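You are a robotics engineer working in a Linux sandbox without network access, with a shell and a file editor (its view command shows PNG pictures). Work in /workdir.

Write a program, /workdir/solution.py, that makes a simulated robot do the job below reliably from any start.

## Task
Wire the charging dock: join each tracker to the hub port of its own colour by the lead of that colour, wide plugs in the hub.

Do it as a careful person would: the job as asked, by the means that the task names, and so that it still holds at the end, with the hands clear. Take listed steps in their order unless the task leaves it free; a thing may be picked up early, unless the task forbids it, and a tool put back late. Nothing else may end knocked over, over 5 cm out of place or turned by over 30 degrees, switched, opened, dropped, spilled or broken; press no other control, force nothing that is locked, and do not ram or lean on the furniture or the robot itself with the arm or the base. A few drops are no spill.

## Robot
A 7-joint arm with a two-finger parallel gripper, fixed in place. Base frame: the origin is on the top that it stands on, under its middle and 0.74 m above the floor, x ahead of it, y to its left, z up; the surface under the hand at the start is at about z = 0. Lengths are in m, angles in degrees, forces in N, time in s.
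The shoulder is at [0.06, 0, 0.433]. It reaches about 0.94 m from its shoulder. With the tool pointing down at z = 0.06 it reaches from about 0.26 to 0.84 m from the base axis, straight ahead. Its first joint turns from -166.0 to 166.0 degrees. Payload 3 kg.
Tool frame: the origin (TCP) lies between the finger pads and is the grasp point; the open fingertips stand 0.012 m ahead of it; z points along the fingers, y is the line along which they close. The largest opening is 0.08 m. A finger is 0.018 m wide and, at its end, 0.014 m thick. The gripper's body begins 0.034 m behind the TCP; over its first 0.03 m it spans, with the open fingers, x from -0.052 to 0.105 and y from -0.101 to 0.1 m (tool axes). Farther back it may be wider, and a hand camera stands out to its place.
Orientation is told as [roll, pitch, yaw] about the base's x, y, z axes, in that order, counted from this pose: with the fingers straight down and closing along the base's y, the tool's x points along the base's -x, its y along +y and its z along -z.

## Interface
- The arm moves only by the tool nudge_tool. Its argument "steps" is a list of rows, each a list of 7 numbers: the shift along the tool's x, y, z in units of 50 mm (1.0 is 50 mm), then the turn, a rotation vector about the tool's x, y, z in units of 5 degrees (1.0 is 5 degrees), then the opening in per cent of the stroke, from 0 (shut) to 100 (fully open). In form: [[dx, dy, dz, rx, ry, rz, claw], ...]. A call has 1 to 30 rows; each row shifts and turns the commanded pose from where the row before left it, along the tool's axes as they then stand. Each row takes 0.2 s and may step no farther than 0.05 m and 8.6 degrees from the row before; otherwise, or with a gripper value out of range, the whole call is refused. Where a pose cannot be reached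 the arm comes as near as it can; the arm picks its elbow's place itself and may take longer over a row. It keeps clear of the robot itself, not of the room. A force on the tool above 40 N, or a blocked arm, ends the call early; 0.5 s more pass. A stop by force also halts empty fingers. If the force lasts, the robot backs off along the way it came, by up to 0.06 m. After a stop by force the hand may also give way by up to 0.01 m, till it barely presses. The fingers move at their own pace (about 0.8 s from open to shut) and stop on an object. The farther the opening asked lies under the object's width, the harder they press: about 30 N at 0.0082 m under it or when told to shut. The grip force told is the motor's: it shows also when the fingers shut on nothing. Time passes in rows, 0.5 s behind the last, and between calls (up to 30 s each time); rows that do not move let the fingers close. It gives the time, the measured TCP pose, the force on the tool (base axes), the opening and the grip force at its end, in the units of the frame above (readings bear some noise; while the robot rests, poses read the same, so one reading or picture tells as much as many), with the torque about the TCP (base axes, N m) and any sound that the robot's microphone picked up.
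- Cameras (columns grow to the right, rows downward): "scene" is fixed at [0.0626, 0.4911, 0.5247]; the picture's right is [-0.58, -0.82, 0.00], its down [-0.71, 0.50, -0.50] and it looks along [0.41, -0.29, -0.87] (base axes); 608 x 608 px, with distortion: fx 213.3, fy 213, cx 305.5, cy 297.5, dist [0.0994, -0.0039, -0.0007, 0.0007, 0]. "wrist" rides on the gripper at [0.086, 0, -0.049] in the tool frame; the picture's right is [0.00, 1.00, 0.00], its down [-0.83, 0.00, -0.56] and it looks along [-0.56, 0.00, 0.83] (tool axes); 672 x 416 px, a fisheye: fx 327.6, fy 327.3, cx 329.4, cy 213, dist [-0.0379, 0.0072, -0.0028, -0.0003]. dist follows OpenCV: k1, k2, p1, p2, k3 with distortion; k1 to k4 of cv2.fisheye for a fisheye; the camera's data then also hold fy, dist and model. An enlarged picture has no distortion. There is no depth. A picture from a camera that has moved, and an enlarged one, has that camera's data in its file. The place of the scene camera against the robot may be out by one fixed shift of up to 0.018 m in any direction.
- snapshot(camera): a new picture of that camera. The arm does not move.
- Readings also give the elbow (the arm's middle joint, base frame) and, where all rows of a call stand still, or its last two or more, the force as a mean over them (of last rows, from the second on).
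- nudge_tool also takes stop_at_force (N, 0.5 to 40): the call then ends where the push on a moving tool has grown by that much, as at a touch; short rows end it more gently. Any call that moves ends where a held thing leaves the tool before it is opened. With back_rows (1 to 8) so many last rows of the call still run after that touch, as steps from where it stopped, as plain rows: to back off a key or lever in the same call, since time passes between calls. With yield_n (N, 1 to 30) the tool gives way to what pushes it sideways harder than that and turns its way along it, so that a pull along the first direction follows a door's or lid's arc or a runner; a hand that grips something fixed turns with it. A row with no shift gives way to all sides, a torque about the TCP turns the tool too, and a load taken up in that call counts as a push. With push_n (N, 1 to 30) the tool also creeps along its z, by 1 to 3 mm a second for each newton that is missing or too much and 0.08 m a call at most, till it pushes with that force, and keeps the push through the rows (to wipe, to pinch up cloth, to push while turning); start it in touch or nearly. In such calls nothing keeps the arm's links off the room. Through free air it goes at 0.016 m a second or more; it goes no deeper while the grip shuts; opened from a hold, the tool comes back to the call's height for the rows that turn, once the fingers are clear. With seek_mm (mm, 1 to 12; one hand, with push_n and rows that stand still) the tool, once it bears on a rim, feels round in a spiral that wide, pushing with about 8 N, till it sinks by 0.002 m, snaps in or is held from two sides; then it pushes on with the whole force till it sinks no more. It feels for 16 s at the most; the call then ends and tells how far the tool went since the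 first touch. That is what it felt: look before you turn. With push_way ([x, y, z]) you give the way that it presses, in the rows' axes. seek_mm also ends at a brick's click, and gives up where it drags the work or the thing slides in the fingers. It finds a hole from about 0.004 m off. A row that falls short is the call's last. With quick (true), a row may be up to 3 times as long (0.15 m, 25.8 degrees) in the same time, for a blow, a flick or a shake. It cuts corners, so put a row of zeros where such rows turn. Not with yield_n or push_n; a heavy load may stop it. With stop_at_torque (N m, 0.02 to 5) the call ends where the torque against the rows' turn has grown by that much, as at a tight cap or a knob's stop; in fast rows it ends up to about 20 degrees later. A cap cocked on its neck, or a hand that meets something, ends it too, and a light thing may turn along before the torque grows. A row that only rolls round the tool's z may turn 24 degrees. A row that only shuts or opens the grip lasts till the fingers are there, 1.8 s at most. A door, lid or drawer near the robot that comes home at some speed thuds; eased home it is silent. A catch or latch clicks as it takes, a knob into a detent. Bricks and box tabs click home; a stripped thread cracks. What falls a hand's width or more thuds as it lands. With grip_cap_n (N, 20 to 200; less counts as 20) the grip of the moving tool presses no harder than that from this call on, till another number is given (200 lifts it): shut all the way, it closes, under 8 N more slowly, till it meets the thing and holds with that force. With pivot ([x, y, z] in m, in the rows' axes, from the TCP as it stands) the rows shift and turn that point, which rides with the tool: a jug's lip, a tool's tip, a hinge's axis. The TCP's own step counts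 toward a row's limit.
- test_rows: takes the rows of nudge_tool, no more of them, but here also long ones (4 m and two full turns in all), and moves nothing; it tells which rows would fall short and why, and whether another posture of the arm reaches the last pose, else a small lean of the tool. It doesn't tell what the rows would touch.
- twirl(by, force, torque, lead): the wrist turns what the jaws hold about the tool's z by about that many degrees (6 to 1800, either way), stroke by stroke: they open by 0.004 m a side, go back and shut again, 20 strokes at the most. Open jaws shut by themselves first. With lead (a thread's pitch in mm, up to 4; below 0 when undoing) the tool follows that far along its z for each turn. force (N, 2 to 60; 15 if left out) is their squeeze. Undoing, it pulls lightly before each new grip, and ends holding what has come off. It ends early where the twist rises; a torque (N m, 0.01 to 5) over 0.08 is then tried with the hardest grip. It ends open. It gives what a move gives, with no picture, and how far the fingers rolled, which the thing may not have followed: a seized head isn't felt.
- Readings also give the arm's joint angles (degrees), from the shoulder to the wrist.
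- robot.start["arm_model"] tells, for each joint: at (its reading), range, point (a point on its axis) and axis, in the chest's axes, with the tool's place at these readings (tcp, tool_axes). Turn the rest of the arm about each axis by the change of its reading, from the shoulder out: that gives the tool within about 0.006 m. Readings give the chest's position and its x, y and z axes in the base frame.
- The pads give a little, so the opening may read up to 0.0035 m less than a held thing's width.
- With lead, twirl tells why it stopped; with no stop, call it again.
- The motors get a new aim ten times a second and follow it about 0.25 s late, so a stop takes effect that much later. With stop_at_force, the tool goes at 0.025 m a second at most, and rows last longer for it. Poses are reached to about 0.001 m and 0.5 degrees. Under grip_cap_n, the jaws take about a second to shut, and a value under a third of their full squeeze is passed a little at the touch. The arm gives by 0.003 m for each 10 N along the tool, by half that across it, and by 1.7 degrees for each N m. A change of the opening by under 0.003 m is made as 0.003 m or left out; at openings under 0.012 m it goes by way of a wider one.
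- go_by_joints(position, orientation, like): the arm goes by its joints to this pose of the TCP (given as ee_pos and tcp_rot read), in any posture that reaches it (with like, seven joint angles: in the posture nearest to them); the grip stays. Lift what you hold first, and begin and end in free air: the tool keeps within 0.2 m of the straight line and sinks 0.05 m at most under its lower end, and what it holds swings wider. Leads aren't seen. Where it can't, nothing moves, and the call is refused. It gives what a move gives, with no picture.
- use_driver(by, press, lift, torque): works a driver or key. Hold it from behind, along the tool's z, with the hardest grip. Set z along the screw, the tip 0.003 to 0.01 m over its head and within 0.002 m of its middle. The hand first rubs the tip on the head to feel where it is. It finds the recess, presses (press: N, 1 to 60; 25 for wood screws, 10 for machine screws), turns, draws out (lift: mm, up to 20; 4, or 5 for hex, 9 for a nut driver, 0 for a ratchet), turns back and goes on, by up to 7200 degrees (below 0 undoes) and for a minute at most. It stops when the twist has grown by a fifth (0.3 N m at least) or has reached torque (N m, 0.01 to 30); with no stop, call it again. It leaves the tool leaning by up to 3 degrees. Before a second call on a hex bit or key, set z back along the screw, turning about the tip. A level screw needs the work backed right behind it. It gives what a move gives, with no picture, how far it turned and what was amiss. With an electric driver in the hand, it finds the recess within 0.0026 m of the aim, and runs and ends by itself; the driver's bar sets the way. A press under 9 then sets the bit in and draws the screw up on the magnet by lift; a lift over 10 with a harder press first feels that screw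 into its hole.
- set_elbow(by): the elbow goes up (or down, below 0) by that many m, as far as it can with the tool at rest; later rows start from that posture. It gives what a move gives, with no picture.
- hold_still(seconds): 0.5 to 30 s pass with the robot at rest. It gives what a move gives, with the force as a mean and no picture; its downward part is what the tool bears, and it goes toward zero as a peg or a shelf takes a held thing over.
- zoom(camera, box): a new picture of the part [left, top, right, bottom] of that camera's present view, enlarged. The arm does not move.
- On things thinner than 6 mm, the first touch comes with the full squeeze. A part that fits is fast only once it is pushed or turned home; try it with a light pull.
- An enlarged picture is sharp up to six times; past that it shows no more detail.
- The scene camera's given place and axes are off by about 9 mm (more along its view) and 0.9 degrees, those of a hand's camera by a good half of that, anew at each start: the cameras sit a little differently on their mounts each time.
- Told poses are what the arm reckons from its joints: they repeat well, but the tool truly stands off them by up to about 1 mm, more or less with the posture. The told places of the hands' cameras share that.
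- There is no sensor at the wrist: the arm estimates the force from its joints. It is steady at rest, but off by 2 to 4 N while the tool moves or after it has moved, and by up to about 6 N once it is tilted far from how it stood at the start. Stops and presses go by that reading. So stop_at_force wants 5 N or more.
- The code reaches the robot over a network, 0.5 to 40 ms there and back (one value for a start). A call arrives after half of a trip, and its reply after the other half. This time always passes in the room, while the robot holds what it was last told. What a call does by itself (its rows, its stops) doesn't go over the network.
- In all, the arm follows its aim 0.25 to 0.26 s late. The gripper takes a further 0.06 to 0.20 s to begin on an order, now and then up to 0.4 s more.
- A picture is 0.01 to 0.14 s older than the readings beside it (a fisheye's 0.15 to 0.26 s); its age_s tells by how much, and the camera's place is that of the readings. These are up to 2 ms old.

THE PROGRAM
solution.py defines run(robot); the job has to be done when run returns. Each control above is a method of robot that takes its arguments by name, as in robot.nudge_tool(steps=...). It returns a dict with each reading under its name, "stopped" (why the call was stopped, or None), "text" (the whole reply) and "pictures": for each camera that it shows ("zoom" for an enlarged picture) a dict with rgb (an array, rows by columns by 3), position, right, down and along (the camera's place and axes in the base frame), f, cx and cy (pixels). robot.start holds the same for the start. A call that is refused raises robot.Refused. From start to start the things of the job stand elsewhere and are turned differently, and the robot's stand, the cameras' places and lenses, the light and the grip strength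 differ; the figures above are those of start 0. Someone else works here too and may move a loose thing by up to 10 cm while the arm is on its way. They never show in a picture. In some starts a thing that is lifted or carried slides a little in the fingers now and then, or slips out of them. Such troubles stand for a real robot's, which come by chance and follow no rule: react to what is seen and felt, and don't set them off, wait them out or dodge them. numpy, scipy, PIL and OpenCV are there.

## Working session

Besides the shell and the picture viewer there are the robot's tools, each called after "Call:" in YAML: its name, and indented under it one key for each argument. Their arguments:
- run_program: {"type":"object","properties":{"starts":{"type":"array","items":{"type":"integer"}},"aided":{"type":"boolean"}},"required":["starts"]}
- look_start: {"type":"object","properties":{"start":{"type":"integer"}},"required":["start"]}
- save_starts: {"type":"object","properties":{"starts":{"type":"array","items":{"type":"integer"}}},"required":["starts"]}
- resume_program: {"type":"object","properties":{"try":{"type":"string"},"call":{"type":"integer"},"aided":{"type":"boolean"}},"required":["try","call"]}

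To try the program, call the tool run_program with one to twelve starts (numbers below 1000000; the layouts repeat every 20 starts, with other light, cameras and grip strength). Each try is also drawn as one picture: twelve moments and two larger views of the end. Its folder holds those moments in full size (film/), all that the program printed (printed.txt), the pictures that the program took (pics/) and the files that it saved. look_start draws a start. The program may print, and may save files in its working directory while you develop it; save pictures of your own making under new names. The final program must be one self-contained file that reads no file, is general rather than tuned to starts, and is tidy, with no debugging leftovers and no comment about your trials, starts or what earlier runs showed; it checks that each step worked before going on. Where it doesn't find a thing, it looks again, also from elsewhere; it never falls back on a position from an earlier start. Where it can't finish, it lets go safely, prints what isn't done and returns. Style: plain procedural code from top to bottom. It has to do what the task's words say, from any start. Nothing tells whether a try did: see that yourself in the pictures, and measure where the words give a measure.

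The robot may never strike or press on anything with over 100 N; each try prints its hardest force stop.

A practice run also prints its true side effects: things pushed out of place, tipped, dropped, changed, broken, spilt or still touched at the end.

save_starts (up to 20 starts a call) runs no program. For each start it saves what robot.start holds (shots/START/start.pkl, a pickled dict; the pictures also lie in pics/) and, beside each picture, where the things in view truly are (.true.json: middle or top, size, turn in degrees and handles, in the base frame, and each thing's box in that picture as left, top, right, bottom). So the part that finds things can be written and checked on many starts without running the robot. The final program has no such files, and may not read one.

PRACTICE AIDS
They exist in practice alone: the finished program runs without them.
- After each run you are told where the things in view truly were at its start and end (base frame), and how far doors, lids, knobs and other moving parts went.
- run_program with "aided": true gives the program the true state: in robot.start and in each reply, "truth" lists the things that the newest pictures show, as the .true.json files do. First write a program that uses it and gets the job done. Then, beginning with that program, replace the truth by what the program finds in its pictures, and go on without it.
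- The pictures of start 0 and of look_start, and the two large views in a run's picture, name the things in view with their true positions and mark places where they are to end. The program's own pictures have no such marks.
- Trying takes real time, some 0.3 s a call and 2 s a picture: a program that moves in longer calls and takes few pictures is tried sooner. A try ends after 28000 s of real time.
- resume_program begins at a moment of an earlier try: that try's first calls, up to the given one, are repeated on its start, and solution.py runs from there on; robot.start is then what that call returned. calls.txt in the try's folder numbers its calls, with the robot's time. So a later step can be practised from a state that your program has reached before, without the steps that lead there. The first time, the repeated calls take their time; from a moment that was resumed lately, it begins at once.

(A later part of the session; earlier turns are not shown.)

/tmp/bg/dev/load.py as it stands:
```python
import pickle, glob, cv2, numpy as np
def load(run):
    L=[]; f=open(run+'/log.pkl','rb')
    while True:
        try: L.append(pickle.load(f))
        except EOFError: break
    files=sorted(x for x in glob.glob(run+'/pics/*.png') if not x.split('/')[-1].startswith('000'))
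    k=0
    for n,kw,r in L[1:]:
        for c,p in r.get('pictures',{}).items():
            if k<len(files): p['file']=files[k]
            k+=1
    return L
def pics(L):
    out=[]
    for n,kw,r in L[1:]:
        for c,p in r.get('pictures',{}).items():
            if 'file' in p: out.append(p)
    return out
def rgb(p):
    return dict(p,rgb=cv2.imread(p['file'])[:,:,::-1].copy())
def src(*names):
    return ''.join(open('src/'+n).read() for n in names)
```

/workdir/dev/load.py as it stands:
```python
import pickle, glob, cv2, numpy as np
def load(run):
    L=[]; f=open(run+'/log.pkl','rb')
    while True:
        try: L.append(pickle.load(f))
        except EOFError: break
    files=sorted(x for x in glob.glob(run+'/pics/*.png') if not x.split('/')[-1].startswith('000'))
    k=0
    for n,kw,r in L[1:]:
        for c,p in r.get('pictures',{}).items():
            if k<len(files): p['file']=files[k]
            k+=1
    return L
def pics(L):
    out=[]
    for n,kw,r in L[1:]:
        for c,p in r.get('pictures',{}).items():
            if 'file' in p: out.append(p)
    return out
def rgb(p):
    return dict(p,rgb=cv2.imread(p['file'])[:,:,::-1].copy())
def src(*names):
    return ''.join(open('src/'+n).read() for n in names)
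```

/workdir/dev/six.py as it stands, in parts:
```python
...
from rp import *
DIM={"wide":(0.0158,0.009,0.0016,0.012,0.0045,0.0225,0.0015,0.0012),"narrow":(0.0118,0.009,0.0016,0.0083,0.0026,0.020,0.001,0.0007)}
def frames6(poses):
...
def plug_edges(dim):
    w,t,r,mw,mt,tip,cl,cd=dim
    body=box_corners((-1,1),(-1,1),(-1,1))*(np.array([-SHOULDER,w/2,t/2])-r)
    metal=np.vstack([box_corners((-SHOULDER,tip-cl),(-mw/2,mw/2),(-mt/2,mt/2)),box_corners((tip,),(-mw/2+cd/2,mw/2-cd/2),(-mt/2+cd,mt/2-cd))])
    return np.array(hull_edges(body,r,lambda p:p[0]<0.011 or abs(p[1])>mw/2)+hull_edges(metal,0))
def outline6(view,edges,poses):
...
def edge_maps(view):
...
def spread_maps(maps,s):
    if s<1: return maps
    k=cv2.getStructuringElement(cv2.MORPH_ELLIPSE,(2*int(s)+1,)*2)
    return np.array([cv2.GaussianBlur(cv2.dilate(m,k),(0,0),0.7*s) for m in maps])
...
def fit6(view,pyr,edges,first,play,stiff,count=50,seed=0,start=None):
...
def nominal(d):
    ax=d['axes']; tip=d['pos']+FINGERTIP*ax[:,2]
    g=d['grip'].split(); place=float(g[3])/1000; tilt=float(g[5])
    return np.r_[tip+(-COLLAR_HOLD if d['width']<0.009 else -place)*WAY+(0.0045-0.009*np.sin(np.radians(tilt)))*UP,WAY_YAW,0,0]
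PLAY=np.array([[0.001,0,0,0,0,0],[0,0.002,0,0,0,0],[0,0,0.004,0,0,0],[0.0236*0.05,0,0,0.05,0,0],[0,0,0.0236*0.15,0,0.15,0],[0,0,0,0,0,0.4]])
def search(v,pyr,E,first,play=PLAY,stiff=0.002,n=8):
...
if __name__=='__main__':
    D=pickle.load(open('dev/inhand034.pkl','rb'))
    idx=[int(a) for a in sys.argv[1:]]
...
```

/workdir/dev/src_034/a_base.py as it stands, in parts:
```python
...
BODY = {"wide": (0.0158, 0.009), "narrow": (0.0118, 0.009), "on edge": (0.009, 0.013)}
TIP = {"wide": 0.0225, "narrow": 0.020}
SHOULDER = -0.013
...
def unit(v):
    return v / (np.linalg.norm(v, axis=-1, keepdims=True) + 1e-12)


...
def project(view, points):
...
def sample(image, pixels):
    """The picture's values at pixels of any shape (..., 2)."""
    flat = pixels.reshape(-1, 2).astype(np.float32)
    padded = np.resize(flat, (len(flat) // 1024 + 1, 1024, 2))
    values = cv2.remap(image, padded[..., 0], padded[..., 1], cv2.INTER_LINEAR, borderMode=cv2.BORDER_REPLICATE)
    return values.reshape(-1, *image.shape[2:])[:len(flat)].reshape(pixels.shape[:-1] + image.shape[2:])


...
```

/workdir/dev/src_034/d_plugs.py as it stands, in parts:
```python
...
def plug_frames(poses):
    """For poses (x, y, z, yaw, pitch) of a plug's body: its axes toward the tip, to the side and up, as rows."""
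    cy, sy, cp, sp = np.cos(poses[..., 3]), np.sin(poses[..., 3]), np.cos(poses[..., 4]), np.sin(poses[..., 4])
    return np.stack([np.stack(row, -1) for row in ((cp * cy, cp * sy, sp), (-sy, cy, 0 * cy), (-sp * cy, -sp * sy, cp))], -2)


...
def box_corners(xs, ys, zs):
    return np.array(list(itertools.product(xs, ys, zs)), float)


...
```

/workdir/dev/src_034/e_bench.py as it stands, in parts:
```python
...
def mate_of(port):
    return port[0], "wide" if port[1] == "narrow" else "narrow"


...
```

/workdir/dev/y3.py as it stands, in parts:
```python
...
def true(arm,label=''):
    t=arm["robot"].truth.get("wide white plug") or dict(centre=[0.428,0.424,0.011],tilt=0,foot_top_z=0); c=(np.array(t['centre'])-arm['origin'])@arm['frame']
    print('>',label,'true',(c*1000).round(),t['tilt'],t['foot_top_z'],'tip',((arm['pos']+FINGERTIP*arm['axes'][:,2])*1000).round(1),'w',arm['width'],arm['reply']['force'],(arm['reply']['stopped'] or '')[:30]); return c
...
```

View /tmp/m.png

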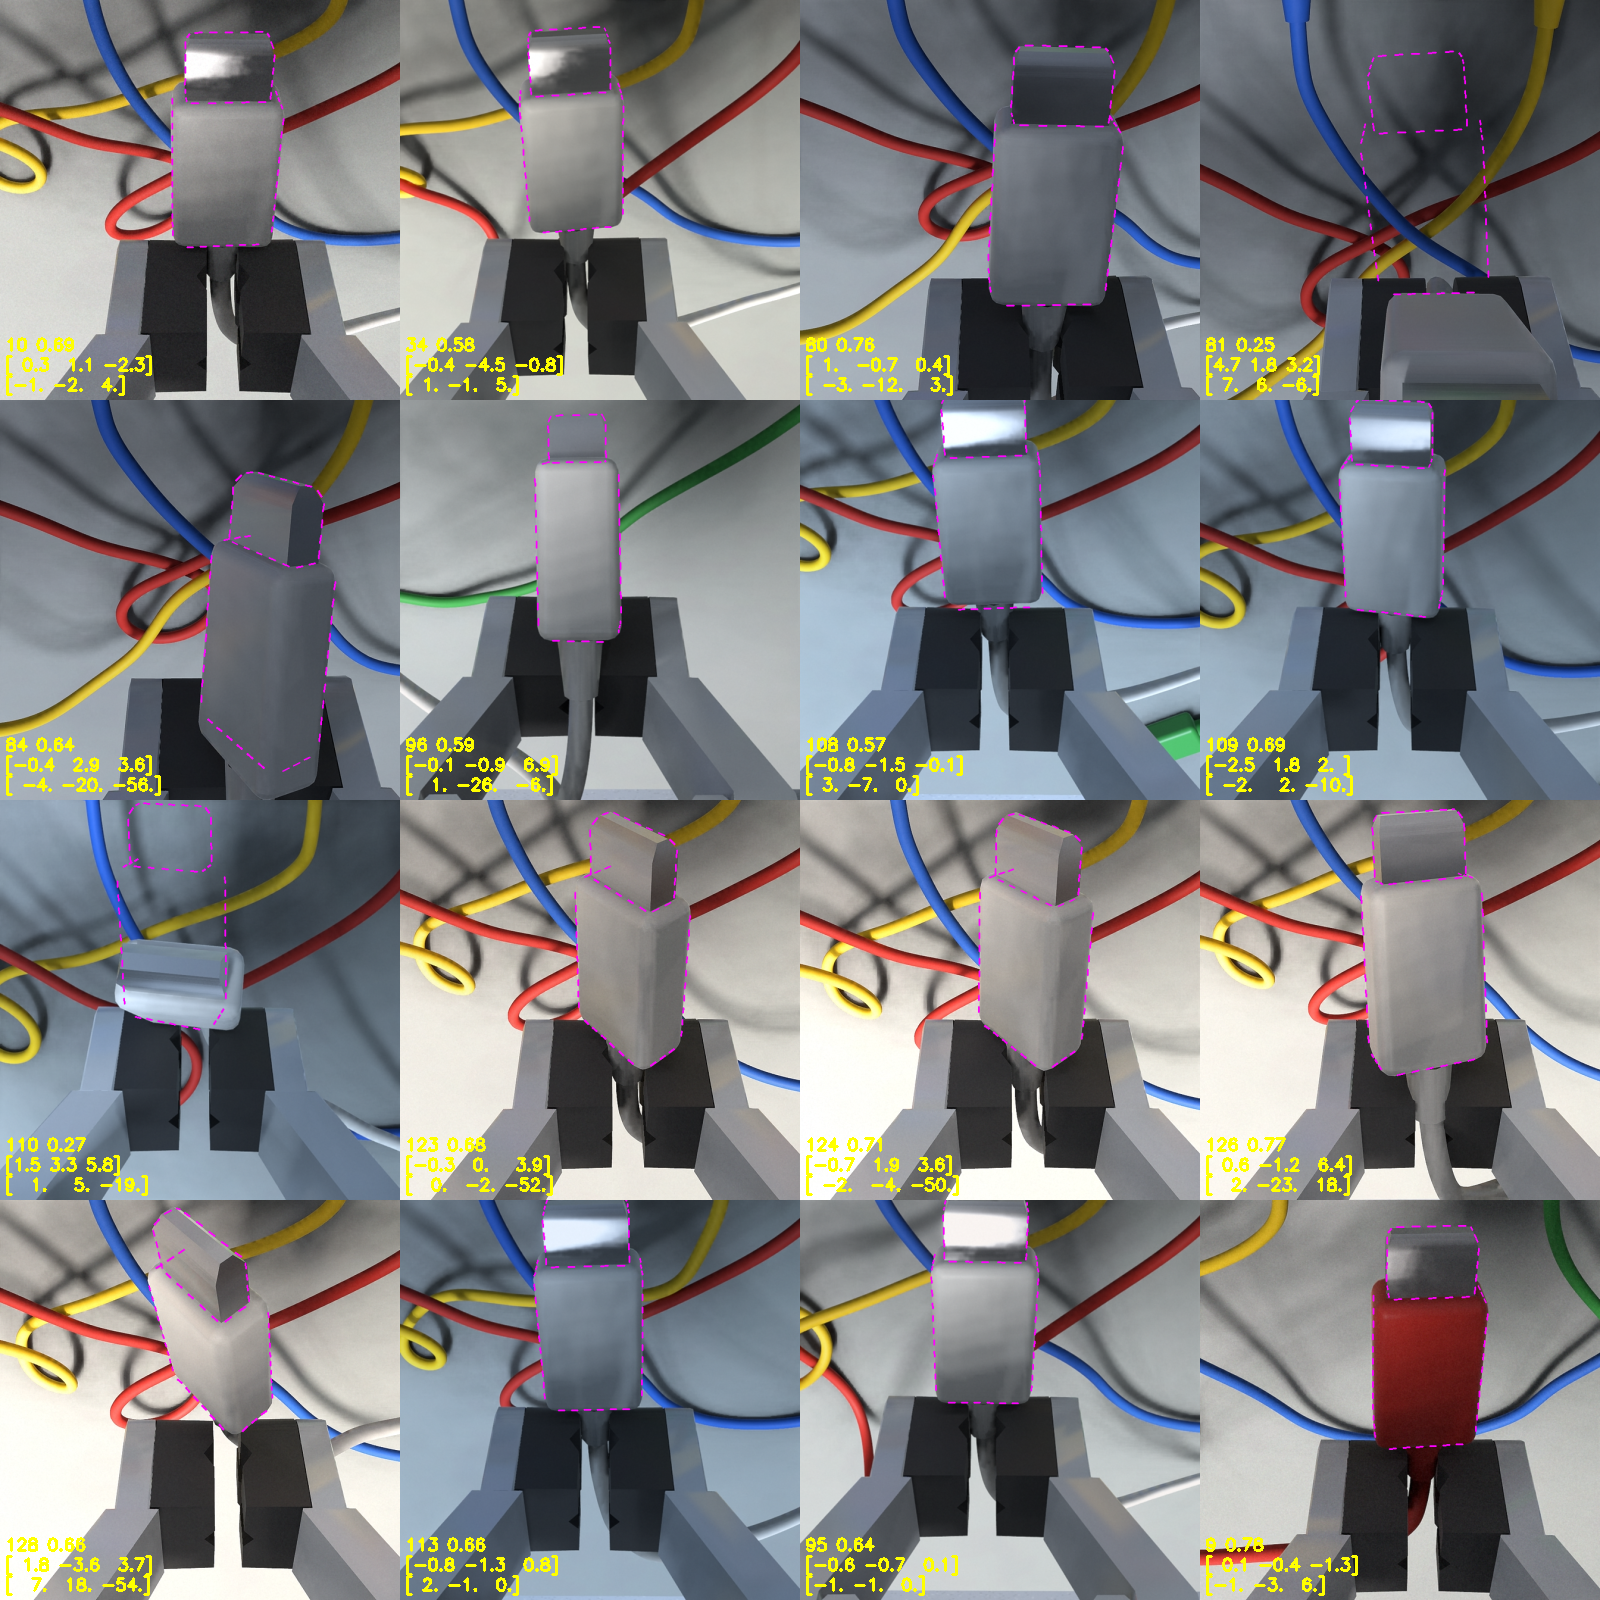

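```bash
cd /workdir; python3 - <<'EOF'
import json,glob
f=sorted(glob.glob('shots/*/pics/*scene*.true.json'))[0]
for t in json.load(open(f)):
    if isinstance(t,dict) and 'plug' in t.get('name',''): print(t['name'],t.get('size'))
EOF
cat > dev/six_cal.py <<'EOF'
import sys; sys.path.insert(0,'dev')
from six import *
from scipy.optimize import minimize
kind=sys.argv[1]
D=pickle.load(open('dev/inhand034.pkl','rb'))
sel=[d for i,d in enumerate(D) if d['name'][1]==kind and any(a.startswith('press True') for a in d['after'][:1]) and i!=83]
col=[d for d in sel if d['width']<0.009][:12]; bod=[d for d in sel if d['width']>0.009 and d['name'][0]!='white'][::2][:22-len(col)]
S=[]
for d in col+bod:
    v,maps=edge_maps(d['view']); pyr=[spread_maps(maps,s) for s in (4,2,1,0)]; first=nominal(d); E=plug_edges(DIM[kind])
    play=PLAY if d['width']<0.009 else np.array([[0.001,0,0,0,0,0],[0,0.004,0,0,0,0],[0,0,0.002,0,0,0],[0,0,0,0.02,0,0],[0,0,0,0,0.05,0],[0,0,0,0,0,0.03]])
    s,p,_=max(search(v,pyr,E,first,play,n=4),key=lambda f:f[0]); S.append([v,pyr[2:],p,first,d])
small=np.diag([0.0002,0.0005,0.0005,0.01,0.02,0.02])
def total(dim,keep=False):
    E=plug_edges(tuple(dim)); tot=0
    for r in S:
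        s,p,_=fit6(r[0],r[1][1:]*2,E,r[2],small,0,20); tot+=s
        if keep: r[2]=p
    return tot/len(S)
dim=np.array(DIM[kind]); total(dim,True); best=total(dim,True); print(best)
for step in (0.0004,0.0002,0.0002,0.0001):
    for k in (5,3,4,6,7,2,1):
        for sg in (1,-1):
            t=dim.copy(); t[k]+=sg*step; s=total(t)
            if s>best+0.0015: best=s; dim=t; total(dim,True); break
    print(step,round(best,4),(dim*1000).round(2),flush=True)
for r in S: print(r[4]['name'],r[4]['width'],((r[2]-r[3])[:3]*1000).round(1),np.degrees((r[2]-r[3])[3:]).round(1))
EOF
(python3 dev/six_cal.py wide > /tmp/cw.log 2>&1 &) ; python3 dev/six_cal.py narrow > /tmp/cn.log 2>&1; sleep 20; cat /tmp/cw.log /tmp/cn.log
```

```text
0.6981598765771504
0.0004 0.7302 [15.8  9.   1.2 12.   4.5 22.1  1.9  1.2]
0.0002 0.7381 [15.8  9.   1.2 12.2  4.5 22.1  2.1  1.2]
0.0002 0.7381 [15.8  9.   1.2 12.2  4.5 22.1  2.1  1.2]
0.0001 0.7381 [15.8  9.   1.2 12.2  4.5 22.1  2.1  1.2]
('red', 'wide') 0.0049 [ 0.1 -0.9 -1. ] [-1.7 -3.   4.1]
('white', 'wide') 0.0052 [ 0.2  0.4 -1.8] [-0.8 -1.5 -0.8]
('red', 'wide') 0.0044 [-0.6 -0.5 -0.3] [-1.  -2.6  0.1]
('white', 'wide') 0.0041 [-0.5 -1.4  0.2] [-0.3 -0.8 -0.1]
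('red', 'wide') 0.0046 [-0.8 -0.7 -0.8] [ 0.7 -1.9 -0.1]
('white', 'wide') 0.0043 [-0.4 -4.4 -1.2] [ 0.9 -1.9  5.1]
('red', 'wide') 0.0048 [-0.1 -0.2 -1.1] [ 1.8 -1.6 -0.9]
('white', 'wide') 0.0048 [-0.4  0.5  0.1] [ 0.6 -2.4 -2.5]
('blue', 'wide') 0.0044 [ 0.6 -1.5 -1.3] [-1.3 -2.1 -0.5]
('red', 'wide') 0.0048 [ 0.8  1.  -0.6] [-1.  -1.7 -0.7]
('white', 'wide') 0.0046 [ 1.  -0.7 -0.8] [-1.4 -1.   0.6]
('red', 'wide') 0.0041 [ 0.  -1.9  0.5] [-0.1 -3.  -1.8]
('green', 'wide') 0.0151 [ 0.2  0.5 -1.5] [ 0.  -2.2  1.1]
('blue', 'wide') 0.015 [-0.3 -0.9 -0.7] [-0.6 -2.5  0.8]
('yellow', 'wide') 0.015 [ 1.6 -0.4  0.1] [-1.2 -4.5 -0.1]
('blue', 'wide') 0.015 [-0.1 -0.4 -0.9] [ 0.  -3.  -0.9]
('green', 'wide') 0.0151 [-0.4 -2.7  0.1] [-0.1 -1.6  0. ]
('blue', 'wide') 0.0151 [-0.5 -0.9 -0.3] [-0.1 -2.5  2.1]
0.6364471492084961
0.0004 0.6491 [11.8  9.   1.6  7.9  2.6 20.   1.4  0.7]
0.0002 0.6535 [11.8  9.   1.4  8.1  2.6 20.   1.4  0.7]
0.0002 0.6585 [11.8  8.8  1.4  8.1  2.6 20.   1.6  0.7]
0.0001 0.6585 [11.8  8.8  1.4  8.1  2.6 20.   1.6  0.7]
('red', 'narrow') 0.0049 [ 1.4 -1.8  0.7] [ 3.   2.7 -0.1]
('red', 'narrow') 0.0044 [-0.6  0.   1. ] [ 0.  -1.1  1. ]
('blue', 'narrow') 0.0046 [ 0.7 -2.   1.1] [-2.3 -0.2 -0.3]
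('yellow', 'narrow') 0.0046 [ 0.5 -1.2  1. ] [-1.1  3.2 -1.1]
('green', 'narrow') 0.0116 [-0.1 -0.2  0.5] [-1.6  3.7  0.1]
('red', 'narrow') 0.0116 [-0.7 -2.6  1.6] [-1.   2.9  0.2]
('green', 'narrow') 0.0112 [-0.4 -0.1 -0.6] [ 0.1 -3.  -1.1]
('green', 'narrow') 0.0115 [1.2 0.6 1.8] [-1.5  4.4  1.8]
('green', 'narrow') 0.0113 [0.1 0.9 0.9] [-0.   2.3 -1. ]
('red', 'narrow') 0.0115 [ 0.7  3.5 -4.2] [ 0.4 -4.8  0.3]
('green', 'narrow') 0.0116 [-0.2 -1.4  2.5] [-0.8  0.5 -2. ]
('yellow', 'narrow') 0.0114 [-1.1 -1.3  1.3] [-0.8  3.8 -1.4]
('green', 'narrow') 0.0113 [-0.5  0.6 -0.4] [-0.2  2.5 -1.8]
('blue', 'narrow') 0.0112 [-1.  -1.  -2.6] [-1.6  1.8 -4.1]
('blue', 'narrow') 0.0113 [-0.7 -0.8  0.7] [2.2 4.2 0.1]
```

```bash
cd /workdir; python3 - <<'EOF'
import sys; sys.path.insert(0,'dev')
from load import *
L=load('runs/025_start161')
seen=set()
for f,kw,r in L[:40]:
    for t in r.get('truth',[]):
        if 'plug' in t['name'] and t['name'] not in seen: seen.add(t['name']); print({k:v for k,v in t.items() if k not in('box',)})
EOF
cat /tmp/cw.log | tail -5
```

```text
{'name': 'wide red plug', 'centre': [0.608, 0.323, 0.005], 'size': [0.016, 0.009, 0.045], 'yaw': 173.0, 'tilt': 90, 'foot_top_z': [0.0, 0.009]}
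{'name': 'narrow red plug', 'centre': [0.548, 0.332, 0.005], 'size': [0.012, 0.009, 0.042], 'yaw': 173.0, 'tilt': 90, 'foot_top_z': [0.0, 0.009]}
{'name': 'wide yellow plug', 'centre': [0.486, 0.358, 0.005], 'size': [0.016, 0.009, 0.045], 'yaw': -174.0, 'tilt': 90, 'foot_top_z': [0.0, 0.009]}
{'name': 'narrow yellow plug', 'centre': [0.427, 0.353, 0.005], 'size': [0.012, 0.009, 0.042], 'yaw': -174.0, 'tilt': 90, 'foot_top_z': [0.0, 0.009]}
{'name': 'wide green plug', 'centre': [0.361, 0.371, 0.005], 'size': [0.016, 0.009, 0.045], 'yaw': -164.0, 'tilt': 90, 'foot_top_z': [0.0, 0.009]}
{'name': 'narrow green plug', 'centre': [0.303, 0.356, 0.005], 'size': [0.012, 0.009, 0.042], 'yaw': -165.0, 'tilt': 88, 'foot_top_z': [0.0, 0.01]}
{'name': 'wide blue plug', 'centre': [0.255, 0.334, 0.005], 'size': [0.016, 0.009, 0.045], 'yaw': 159.0, 'tilt': 90, 'foot_top_z': [0.0, 0.009]}
{'name': 'narrow blue plug', 'centre': [0.207, 0.402, 0.005], 'size': [0.012, 0.009, 0.042], 'yaw': 155.0, 'tilt': 90, 'foot_top_z': [0.0, 0.009]}
{'name': 'wide white plug', 'centre': [0.157, 0.324, 0.005], 'size': [0.016, 0.009, 0.045], 'yaw': 177.0, 'tilt': 90, 'foot_top_z': [0.0, 0.009]}
{'name': 'narrow white plug', 'centre': [0.098, 0.329, 0.005], 'size': [0.012, 0.009, 0.042], 'yaw': 177.0, 'tilt': 90, 'foot_top_z': [0.0, 0.009]}
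('blue', 'wide') 0.015 [-0.3 -0.9 -0.7] [-0.6 -2.5  0.8]
('yellow', 'wide') 0.015 [ 1.6 -0.4  0.1] [-1.2 -4.5 -0.1]
('blue', 'wide') 0.015 [-0.1 -0.4 -0.9] [ 0.  -3.  -0.9]
('green', 'wide') 0.0151 [-0.4 -2.7  0.1] [-0.1 -1.6  0. ]
('blue', 'wide') 0.0151 [-0.5 -0.9 -0.3] [-0.1 -2.5  2.1]
```

```bash
cd /workdir; python3 - <<'EOF'
s=open('dev/six.py').read()
s=s.replace('DIM={"wide":(0.0158,0.009,0.0016,0.012,0.0045,0.0225,0.0015,0.0012),"narrow":(0.0118,0.009,0.0016,0.0083,0.0026,0.020,0.001,0.0007)}',
 'DIM={"wide":(0.016,0.009,0.0014,0.012,0.0045,0.0222,0.002,0.0012,0.013),"narrow":(0.012,0.009,0.0014,0.0083,0.0026,0.020,0.0015,0.0007,0.013)}')
s=s.replace("w,t,r,mw,mt,tip,cl,cd=dim","w,t,r,mw,mt,tip,cl,cd,front=dim")
s=s.replace("body=box_corners((-1,1),(-1,1),(-1,1))*(np.array([-SHOULDER,w/2,t/2])-r)","body=box_corners((SHOULDER+r,front-r),(r-w/2,w/2-r),(r-t/2,t/2-r))")
s=s.replace("box_corners((-SHOULDER,tip-cl)","box_corners((front,tip-cl)").replace("p[0]<0.011 or","p[0]<front-r-1e-5 or")
open('dev/six.py','w').write(s)
s=open('dev/six_cal.py').read()
s=s.replace("play=PLAY if d['width']<0.009 else np.array([[0.001,0,0,0,0,0],[0,0.004,0,0,0,0],[0,0,0.002,0,0,0],[0,0,0,0.02,0,0],[0,0,0,0,0.05,0],[0,0,0,0,0,0.03]])",
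 "play=np.array([[0.001,0,0,0,0,0],[0,0.003,0,0,0,0],[0,0,0,0.03,0,0],[0,0,0,0,0,0.03]])")
s=s.replace("small=np.diag([0.0002,0.0005,0.0005,0.01,0.02,0.02])","small=np.diag([0.0002,0.0005,0.0005,0.01,0.02,0.02])[[0,1,3,5]]")
s=s.replace("for k in (5,3,4,6,7,2,1):","for k in (8,5,0,3,4,6,7,2,1):").replace("(0.0004,0.0002,0.0002,0.0001)","(0.0004,0.0004,0.0002,0.0002,0.0001)")
s=s.replace("for r in S: print(","small=np.diag([0.0002,0.001,0.001,0.01,0.04,0.02]); total(dim,True); print(total(dim,True))\nfor r in S: print(")
open('dev/six_cal.py','w').write(s)
EOF
(python3 dev/six_cal.py wide > /tmp/cw.log 2>&1 &) ; python3 dev/six_cal.py narrow > /tmp/cn.log 2>&1; sleep 25; cat /tmp/cw.log /tmp/cn.log
```

```text
0.6423513607981765
0.0004 0.6988 [15.6  9.   1.4 12.   4.1 22.6  2.4  1.2 13.4]
0.0004 0.6988 [15.6  9.   1.4 12.   4.1 22.6  2.4  1.2 13.4]
0.0002 0.7024 [15.6  9.   1.4 12.   4.1 22.6  2.4  1.  13.4]
0.0002 0.7024 [15.6  9.   1.4 12.   4.1 22.6  2.4  1.  13.4]
0.0001 0.7024 [15.6  9.   1.4 12.   4.1 22.6  2.4  1.  13.4]
0.7312570782265015
('red', 'wide') 0.0049 [ 0.2 -1.  -0.5] [-1.5 -0.9  5.3]
('white', 'wide') 0.0052 [ 0.2  0.2 -1.2] [-0.5  0.8 -1.2]
('red', 'wide') 0.0044 [-0.6 -0.5  0.1] [-0.9 -0.5 -0.6]
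('white', 'wide') 0.0041 [-0.5 -1.4  0.6] [-0.4  1.2 -0.3]
('red', 'wide') 0.0046 [-0.8 -0.9 -0.2] [ 0.8 -0.1 -0.9]
('white', 'wide') 0.0043 [-0.5 -4.9 -0.2] [0.7 0.5 5.2]
('red', 'wide') 0.0048 [-0.1 -0.5 -0.3] [ 1.6  0.5 -1.8]
('white', 'wide') 0.0048 [-0.4  0.3  0.8] [ 0.5 -0.4 -1.8]
('blue', 'wide') 0.0044 [ 0.6 -1.8 -0.5] [-1.2  0.1 -1.4]
('red', 'wide') 0.0048 [0.8 0.9 0. ] [-0.9  0.4 -0.6]
('white', 'wide') 0.0046 [ 1.  -0.8 -0.1] [-1.3  1.2  0.7]
('red', 'wide') 0.0041 [ 0.2 -2.   1.2] [-0.2 -0.8  0.1]
('green', 'wide') 0.0151 [ 0.2  0.  -0.6] [ 0.1 -0.5  0.2]
('blue', 'wide') 0.015 [-0.2 -1.4  0.1] [-0.7 -0.   0.9]
('yellow', 'wide') 0.015 [ 1.7 -0.8  0.9] [-1.3 -2.2  0.8]
('blue', 'wide') 0.015 [-0.1 -0.6 -0.4] [-0.  -0.8 -0.1]
('green', 'wide') 0.0151 [-0.3 -3.2  1.1] [-0.2  0.4  0.4]
('blue', 'wide') 0.0151 [-0.4 -1.2  0.5] [-0.2 -0.4  2.8]
0.5941967309633782
0.0004 0.6725 [12.   8.6  1.4  8.3  2.2 19.6  1.9  0.7 13.4]
0.0004 0.6725 [12.   8.6  1.4  8.3  2.2 19.6  1.9  0.7 13.4]
0.0002 0.6725 [12.   8.6  1.4  8.3  2.2 19.6  1.9  0.7 13.4]
0.0002 0.6725 [12.   8.6  1.4  8.3  2.2 19.6  1.9  0.7 13.4]
0.0001 0.6772 [11.9  8.6  1.4  8.3  2.2 19.6  1.9  0.6 13.4]
0.6869962797203498
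('red', 'narrow') 0.0049 [ 1.3 -1.4 -0.2] [ 3.  -0.6 -0.8]
('red', 'narrow') 0.0044 [-0.6  0.9  0.3] [-0.  -0.4  0.3]
('blue', 'narrow') 0.0046 [ 0.6 -0.7 -0.1] [-2.3  0.  -1.8]
('yellow', 'narrow') 0.0046 [ 0.5 -1.   0.4] [-1.3  0.4 -1.3]
('green', 'narrow') 0.0116 [ 0.  -0.1 -0. ] [-2.  -0.5  2.4]
('red', 'narrow') 0.0116 [-0.6 -1.3 -0.2] [-1.  -1.3 -1.2]
('green', 'narrow') 0.0112 [-0.4  0.1 -0.5] [ 0.1 -0.8 -1.4]
('green', 'narrow') 0.0115 [1.2 1.2 0.6] [-1.2  0.   6.1]
('green', 'narrow') 0.0113 [-0.   0.2  1.6] [ 0.6 -1.7 -2.5]
('red', 'narrow') 0.0115 [ 1.   0.1 -0.9] [ 2.3 -0.9 -1. ]
('green', 'narrow') 0.0116 [ 0.  -0.2  0.7] [-1.4  0.2  1.4]
('yellow', 'narrow') 0.0114 [-1.  -0.2 -0.5] [-0.9 -1.7  1.5]
('green', 'narrow') 0.0113 [-0.5  0.5 -0.6] [-0.1 -2.2 -1.6]
('blue', 'narrow') 0.0112 [-1.  -0.6 -3.4] [-1.8 -1.4 -4.3]
('blue', 'narrow') 0.0113 [-0.8  1.  -1.9] [ 1.8 -1.4  1. ]
```

```bash
cd /workdir; cat /tmp/ed.py; cat > src/e_held.py <<'EOF'


# ---------------------------------------------------------------- seeing the plug in the hand

def hull_marks(corners, radius):
    """Marks along the edges of a convex body that is rounded off by radius.

    A row holds the mark's place, the normals of the two faces that meet there, the edge's direction, and the radius."""
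    hull, marks = ConvexHull(corners), []
    for face, corner in itertools.product(range(len(hull.simplices)), range(3)):
        other = hull.neighbors[face, corner]
        normals = hull.equations[[face, other], :3]
        a, b = corners[np.delete(hull.simplices[face], corner)]
        count = round(np.linalg.norm(b - a) / 0.0022) * (other > face and normals[0] @ normals[1] < 0.999)
        marks += [np.r_[a + (b - a) * (index + 0.5) / count, normals.ravel(), unit(b - a), radius] for index in range(count)]
    return marks


@functools.lru_cache(maxsize=None)
def plug_marks(kind):
    """The marks on a plug's body and on its metal tip, without those that the tip hides."""
    sides, front, radius = np.array([-0.5, 0.5]), 0.0134, 0.0014
    (width, thickness), (tip_width, tip_thickness) = BODY[kind], METAL[kind]
    body = box_corners((SHOULDER + radius, front - radius), sides * (width - 2 * radius), sides * (thickness - 2 * radius))
    metal = np.vstack([box_corners((front, TIP[kind] - 0.0022), sides * tip_width, sides * tip_thickness),
                       box_corners((TIP[kind],), sides * (tip_width - tip_thickness / 4), sides * tip_thickness / 2)])
    shown = [mark for mark in hull_marks(body, radius) if mark[0] < front - 1.1 * radius or abs(mark[1]) > tip_width / 2]
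    return np.array(shown + hull_marks(metal, 0))


def sharp_edges(view):
    """For each of some directions, a picture that is near 1 on sharp edges that run that way. Soft shadows don't count.

    Gives the view at half its size, and the stack of pictures with the edges spread more and less widely."""
    image = cv2.resize(np.sqrt(view["rgb"].astype(np.float32) + 20), None, fx=0.5, fy=0.5, interpolation=cv2.INTER_AREA)
    y, x = np.mgrid[-12:13, -12:13]
    layers = []
    for angle in np.arange(EDGE_DIRECTIONS) * np.pi / EDGE_DIRECTIONS:
        along, across = x * np.cos(angle) + y * np.sin(angle), y * np.cos(angle) - x * np.sin(angle)
        step, beside = across * np.exp(-(along / 6) ** 2 - (across / 1.4) ** 2), np.exp(-(along / 2) ** 2 - (np.abs(across) - 3.5) ** 2)
        edge = np.linalg.norm(cv2.filter2D(image, -1, 2 * step / np.abs(step).sum()), axis=-1)
        edge = np.maximum(edge - 1.3 * cv2.filter2D(edge, -1, beside / beside.sum()), 0)
        layers.append(edge / (edge + 0.15))
    stack = np.vstack(layers)
    spread = [cv2.GaussianBlur(cv2.dilate(stack, cv2.getStructuringElement(cv2.MORPH_ELLIPSE, (2 * size + 1,) * 2)), (0, 0), 0.7 * size)
              for size in (4, 2, 1)]
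    return dict(view, focal=view["focal"] / 2, cx=view["cx"] / 2 - 0.25, cy=view["cy"] / 2 - 0.25), spread + [stack]


def held_scores(view, stack, marks, poses):
    """How well the outline of a plug at each pose lies on the edges of the picture, up to 1."""
    frames = plug_frames(poses)
    eyes = np.einsum("nij,nj->ni", frames, view["centre"] - poses[:, :3])
    places, left, right, directions, radii = np.split(marks, (3, 6, 9, 12), 1)
    facing_left, facing_right = (eyes @ normals.T - (places * normals).sum(1) for normals in (left, right))
    pose, mark = np.nonzero(facing_left * facing_right < 0)
    outward = unit(np.abs(facing_right[pose, mark, None]) * left[mark] + np.abs(facing_left[pose, mark, None]) * right[mark])
    dashes = np.stack([places[mark] + radii[mark] * outward + end * directions[mark] for end in (-0.001, 0.001)], 1)
    pixels = project(view, dashes @ frames[pose] + poses[pose, None, :3])
    dx, dy = (pixels[:, 1] - pixels[:, 0]).T
    layer, size = np.round(np.arctan2(dy, dx) * EDGE_DIRECTIONS / np.pi) % EDGE_DIRECTIONS, stack.shape[1]
    found = sample(stack, np.clip(pixels.mean(1), 0, size - 1) + np.outer(layer, (0, size)))
    return np.bincount(pose, np.hypot(dx, dy) * found, len(poses)) / (np.bincount(pose, np.hypot(dx, dy), len(poses)) + 60)


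def fit_held(view, stacks, kind, expected, play, count):
    """The best pose of a held plug that the rows of play lead to, refined from that many unlike guesses: (score, pose)."""
    random, marks = np.random.default_rng(0), plug_marks(kind)

    def ranked(stack, shares):
        return shares[np.argsort(0.002 * (shares ** 2).sum(1) - held_scores(view, stack, marks, expected + shares @ play))]

    guesses = []
    for guess in ranked(stacks[0], 1.3 * random.normal(size=(1500 * count, len(play))))[:200]:
        if all(np.linalg.norm(guess - other) > 1.2 for other in guesses):
            guesses.append(guess)
    ends = []
    for middle in guesses[:count]:
        spread = 0.1 * np.eye(len(play))
        for stack in [stack for stack in stacks for _ in range(3)]:
            best = ranked(stack, random.multivariate_normal(middle, spread, 30 * len(play), method="eigh"))[:3 * len(play)]
            middle, spread = best.mean(0), 0.3 * spread + np.cov(best.T)
        ends.append(middle)
    pose = expected + ranked(stacks[-1], np.array(ends))[0] @ play
    return float(held_scores(view, stacks[-1], marks, pose[None])[0]), pose
EOF
cat > dev/six_all.py <<'EOF'
import sys,pickle,time,re; sys.path.insert(0,'dev')
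import rp
from rp import *
from scipy.spatial import ConvexHull
from six import nominal,frames6
rp.ConvexHull=ConvexHull; rp.EDGE_DIRECTIONS=16; rp.METAL={"wide":(0.012,0.0042),"narrow":(0.0083,0.0023)}; rp.plug_frames=frames6
D=pickle.load(open('dev/inhand034.pkl','rb'))
FREE={'collar':np.array([[0.001,0,0,0,0,0],[0,0.002,0,0,0,0],[0,0,0.004,0,0,0],[0.0236*0.05,0,0,0.05,0,0],[0,0,0.0236*0.15,0,0.15,0],[0,0,0,0,0,0.4]]),
      'body':np.diag([0.001,0.004,0.003,0.03,0.12,0.03])}
part=int(sys.argv[1]); R=[]
for i,d in list(enumerate(D))[part::2]:
    t=time.time(); v,st=sharp_edges(d['view']); first=nominal(d); hold='collar' if d['width']<0.009 else 'body'; kind=d['name'][1] if i!=83 else 'wide'
    play=FREE[hold]
    free=fit_held(v,st,kind,first,play,8); level=fit_held(v,st,kind,first,play[[0,1,3,5]]*[[1],[1.5],[1],[0.3 if hold=='collar' else 1]],3)
    other=fit_held(v,st,mate_of(('',kind))[1],first,play,8)[0] if hold=='collar' else 0
    R.append((i,first,free,level,other))
pickle.dump(R,open('/tmp/six%d.pkl'%part,'wb'))
EOF
export OMP_NUM_THREADS=1; (python3 dev/six_all.py 0 &  python3 dev/six_all.py 1; wait)
```

```text
def sub(f,a,b):
    s=open(f).read(); assert s.count(a)==1,(f,a,s.count(a)); open(f,'w').write(s.replace(a,b))
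```

```bash
cd /workdir; cat > dev/six_rep.py <<'EOF'
import sys,pickle,re; sys.path.insert(0,'dev')
import numpy as np
np.set_printoptions(suppress=True,linewidth=220,legacy='1.25')
D=pickle.load(open('dev/inhand034.pkl','rb'))
R=sorted(pickle.load(open('/tmp/six0.pkl','rb'))+pickle.load(open('/tmp/six1.pkl','rb')),key=lambda r:r[0])
f=lambda p,first:'%5.1f %5.1f %5.1f |%5.1f %5.1f %5.1f'%(*((p-first)[:3]*1000),*np.degrees((p-first)[3:]))
for i,first,free,level,other in R:
    d=D[i]; l=[x for x in d['lines'] if x.split()[2]==d['name'][1]] or d['lines']
    g=re.findall(r'\[(.*?)\]',l[0]); old=np.array(g[0].split(),float)
    ok=d['after'][0][:11] if d['after'] else ''
    if (d['width']<0.009)!=(sys.argv[1]=='c'): continue
    print('%3d %-6s %-6s L %.2f %s  F %+.2f %s  oth %+.2f old %5.1f %5.1f %5.1f %s'%(i,*d['name'],level[0],f(level[1],first),free[0]-level[0],f(free[1],first),other-max(free[0],level[0]),old[0],old[1],np.degrees(old[3]/1000),ok))
EOF
python3 dev/six_rep.py c
```

```text
  8 red    narrow L 0.69   1.4  -1.4   0.0 |  2.8   0.0   1.3  F +0.05   1.3  -1.2  -0.2 |  3.0   1.0  -0.5  oth -0.19 old   1.4  -0.3   2.9 press True 
  9 red    wide   L 0.77   0.2  -1.5   0.0 | -1.4   0.0   2.7  F +0.02   0.2  -0.9  -0.7 | -1.7  -1.5   4.4  oth -0.27 old   0.1  -0.8  -0.4 press True 
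 10 white  wide   L 0.57   0.3  -0.4   0.0 | -0.3   0.0   0.8  F +0.16   0.2   0.5  -1.6 | -0.6  -0.1  -1.0  oth -0.17 old   0.2   0.8   0.0 press True 
 17 red    wide   L 0.80  -0.6  -0.5   0.0 | -0.8   0.0   0.1  F +0.02  -0.6  -0.5   0.1 | -0.9  -1.0  -0.1  oth -0.25 old  -0.6   0.8  -1.0 press True 
 22 white  wide   L 0.75  -0.5  -1.0   0.0 | -0.4   0.0  -0.7  F +0.01  -0.5  -1.4   0.5 | -0.3   0.6  -0.4  oth -0.19 old  -0.5   0.1  -0.4 press True 
 33 red    wide   L 0.84  -0.8  -1.1   0.0 |  0.6   0.0  -0.2  F -0.00  -0.8  -0.9  -0.3 |  0.6  -0.5   0.0  oth -0.26 old  -0.8  -0.5   0.3 press True 
 34 white  wide   L 0.57  -0.5  -5.0   0.0 |  0.6   0.0   4.9  F -0.01  -0.4  -3.7  -1.3 |  0.3   1.5   5.3  oth -0.11 old  -0.6  -3.0  -0.0 press True 
 40 red    wide   L 0.72  -0.2  -0.6   0.0 |  1.5   0.0  -2.0  F +0.01  -0.1  -0.3  -0.6 |  1.5   0.4  -0.8  oth -0.22 old  -0.1  -0.1   1.1 press True 
 41 red    narrow L 0.73  -0.5   1.1   0.0 | -0.1   0.0   2.1  F +0.03  -0.7   1.9  -1.1 |  0.7  -1.7  -6.7  oth -0.22 old  -0.7   0.6   0.3 press True 
 44 white  wide   L 0.67  -0.4   0.8   0.0 |  0.3   0.0  -1.6  F +0.03  -0.4   0.6   0.4 |  0.4  -1.0  -1.3  oth -0.18 old  -0.3   1.1   0.2 press True 
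 48 blue   wide   L 0.68   0.6  -2.2   0.0 | -1.0   0.0  -3.1  F +0.06   0.6  -1.5  -0.9 | -1.2  -0.2  -0.5  oth -0.17 old   0.7  -1.5  -1.3 press True 
 49 blue   narrow L 0.72   0.5  -0.8   0.0 | -1.8   0.0  -3.6  F +0.00   0.7  -0.9   0.1 | -2.2   0.3  -0.7  oth -0.21 old   0.7  -0.9  -2.1 press True 
 50 yellow narrow L 0.79   0.4  -0.9   0.0 | -1.3   0.0  -1.8  F +0.01   0.4  -1.2   0.4 | -1.2   0.4  -1.8  oth -0.25 old   0.6  -0.8  -1.1 press True 
 53 red    wide   L 0.85   0.8   0.9   0.0 | -1.0   0.0  -0.4  F +0.00   0.8   1.0  -0.1 | -1.0  -0.1  -0.4  oth -0.25 old   0.9   1.2  -1.1 press True 
 55 white  wide   L 0.72   1.0  -0.8   0.0 | -1.3   0.0   0.5  F +0.06   1.1  -0.6  -0.5 | -1.4   0.5   0.9  oth -0.31 old   1.0  -0.1  -1.1 press True 
 65 red    wide   L 0.71  -0.1  -1.6   0.0 |  0.2   0.0  -3.5  F +0.10   0.1  -1.9   0.9 |  0.0  -1.3  -2.2  oth -0.28 old   0.1  -0.9   0.4 press True 
 66 white  wide   L 0.67   0.7  -1.3   0.0 |  0.5   0.0   4.0  F +0.12   0.8  -2.4   1.6 |  1.0   0.6   2.2  oth -0.22 old   0.7  -0.7   1.4 press True 
 75 red    wide   L 0.79   1.5   0.4   0.0 | -1.0   0.0  -0.9  F +0.02   1.4   0.9  -0.6 | -1.2  -0.6  -0.4  oth -0.32 old   1.6   1.0  -0.9 press True 
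 80 white  wide   L 0.59   1.0  -2.1   0.0 | -0.5   0.0  -3.1  F +0.21   1.1  -0.9   0.8 | -2.3  -9.5   1.3  oth -0.29 old   1.1   2.2  -0.3 seek  7.3 [
 81 white  wide   L 0.21  -1.7   3.4   0.0 | -1.1   0.0  -0.7  F +0.02  -1.3   1.1   3.7 | -0.5   4.5  -2.8  oth -0.00 old  -1.0 -10.2  -0.9 seek  -34.0
 83 white  narrow L 0.40  -0.4   1.6   0.0 | -0.9   0.0  -1.6  F +0.08  -0.5  -0.8   0.5 | -0.6   8.6  -0.5  oth +0.25 old   1.4  -1.1  -1.0 press True 
 84 white  wide   L 0.36  -1.5   2.4   0.0 | -1.4   0.0 -22.7  F +0.24  -0.5   3.2   3.2 | -3.3 -17.7 -54.0  oth -0.18 old   2.5  -8.1  -2.0 seek  -3.5 
 94 red    wide   L 0.74  -0.5  -0.5   0.0 | -0.6   0.0  -1.7  F -0.00  -0.5  -0.6   0.1 | -0.6  -0.1  -1.7  oth -0.20 old  -0.3   0.4  -1.0 press True 
 95 white  wide   L 0.65  -0.5  -0.6   0.0 | -0.8   0.0   1.4  F +0.00  -0.6  -0.6  -0.1 | -0.7   0.2   0.9  oth -0.14 old  -0.6   0.3  -1.5 press True 
 96 white  narrow L 0.36  -0.3   0.6   0.0 |  2.3   0.0  -4.4  F +0.21  -0.0  -1.3   7.5 |  0.5 -19.5   1.4  oth -0.03 old   1.2   9.8  -1.3 seek  -1.2 
107 red    wide   L 0.74  -1.5  -0.5   0.0 | -0.8   0.0   1.1  F +0.00  -1.6  -0.6   0.2 | -0.6  -0.1   0.9  oth -0.18 old  -1.5   0.2  -0.6 press True 
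108 white  wide   L 0.53  -0.7  -2.1   0.0 |  2.2   0.0   5.0  F +0.05  -0.9  -1.4  -0.1 |  2.8  -4.4  -0.6  oth -0.06 old  -0.8  -0.5   1.8 seek  10.2 
109 white  wide   L 0.63  -2.4   2.9   0.0 | -1.9   0.0 -13.8  F +0.09  -2.5   1.6   2.5 | -2.3   4.5  -8.5  oth -0.25 old  -0.3   1.6  -3.0 seek  -4.5 
110 white  wide   L 0.21   2.2   5.8   0.0 |  1.3   0.0 -13.8  F +0.05   0.8   1.6   9.4 |  2.9   5.8 -17.1  oth +0.05 old   0.3   1.5   0.7 seek  -21.1
111 green  wide   L 0.71  -0.9  -1.4   0.0 |  1.1   0.0   0.3  F +0.03  -0.9   0.1  -0.1 |  1.0   7.7   2.0  oth -0.16 old  -1.0  -1.2   1.2 press True 
113 white  wide   L 0.64  -0.8  -0.6   0.0 |  2.0   0.0   1.5  F +0.03  -0.7  -1.2   0.9 |  1.7   1.2   1.7  oth -0.11 old  -0.8   0.3   1.6 press True 
121 red    wide   L 0.82   0.1  -0.8   0.0 |  1.0   0.0  -1.4  F +0.00   0.1  -0.7  -0.3 |  1.0  -0.3  -1.5  oth -0.26 old   0.1  -0.1   1.3 press True 
123 white  wide   L 0.49  -1.2   2.8   0.0 |  0.7   0.0 -14.7  F +0.19  -0.4   0.4   3.4 | -0.1  -1.6 -51.0  oth -0.23 old  -0.9   6.1   0.5 press False
124 white  wide   L 0.50  -1.4   3.6   0.0 | -1.4   0.0 -25.3  F +0.19  -0.7   1.9   3.5 | -2.2  -3.5 -50.0  oth -0.24 old  -0.0   0.3  -1.0 seek  12.0 
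125 white  wide   L 0.44  -0.5   5.3   0.0 |  2.3   0.0 -23.4  F +0.20   0.3   1.5   7.1 |  2.1   1.5 -49.1  oth -0.18 old   0.2   0.8   2.8 seek  13.1 
126 white  wide   L 0.52   1.4  -0.1   0.0 |  0.1   0.0   7.7  F +0.22   0.7  -1.5   6.9 |  2.2 -18.3  11.4  oth -0.15 old  -2.0  13.0  -0.7 seek  5.7 [
128 white  wide   L 0.34   1.6  -1.0   0.0 |  5.0   0.0 -14.1  F +0.30   1.9  -4.0   4.3 |  6.7  18.9 -54.3  oth -0.25 old   1.0   2.4   5.8 press False
135 red    wide   L 0.69  -0.1  -2.4   0.0 |  0.5   0.0  -0.3  F +0.05  -0.1  -2.5   0.4 |  0.6  -0.8  -0.4  oth -0.19 old  -0.2  -1.3   0.8 press True 
139 white  wide   L 0.81  -0.3  -0.3   0.0 |  0.7   0.0  -0.7  F +0.02  -0.3  -0.5   0.4 |  0.7  -0.2  -0.9  oth -0.20 old  -0.3   0.8   0.6 press True 
148 red    wide   L 0.68  -0.2  -0.8   0.0 | -0.9   0.0   1.5  F +0.05  -0.1  -1.4   1.0 | -1.0  -0.5   0.4  oth -0.15 old  -0.2  -0.2   0.2 press True 
149 white  wide   L 0.62   0.8   0.3   0.0 |  1.4   0.0   3.5  F +0.05   0.9  -0.7   1.2 |  1.6   0.4  -0.0  oth -0.08 old   0.7   0.8   2.4 press True 
```

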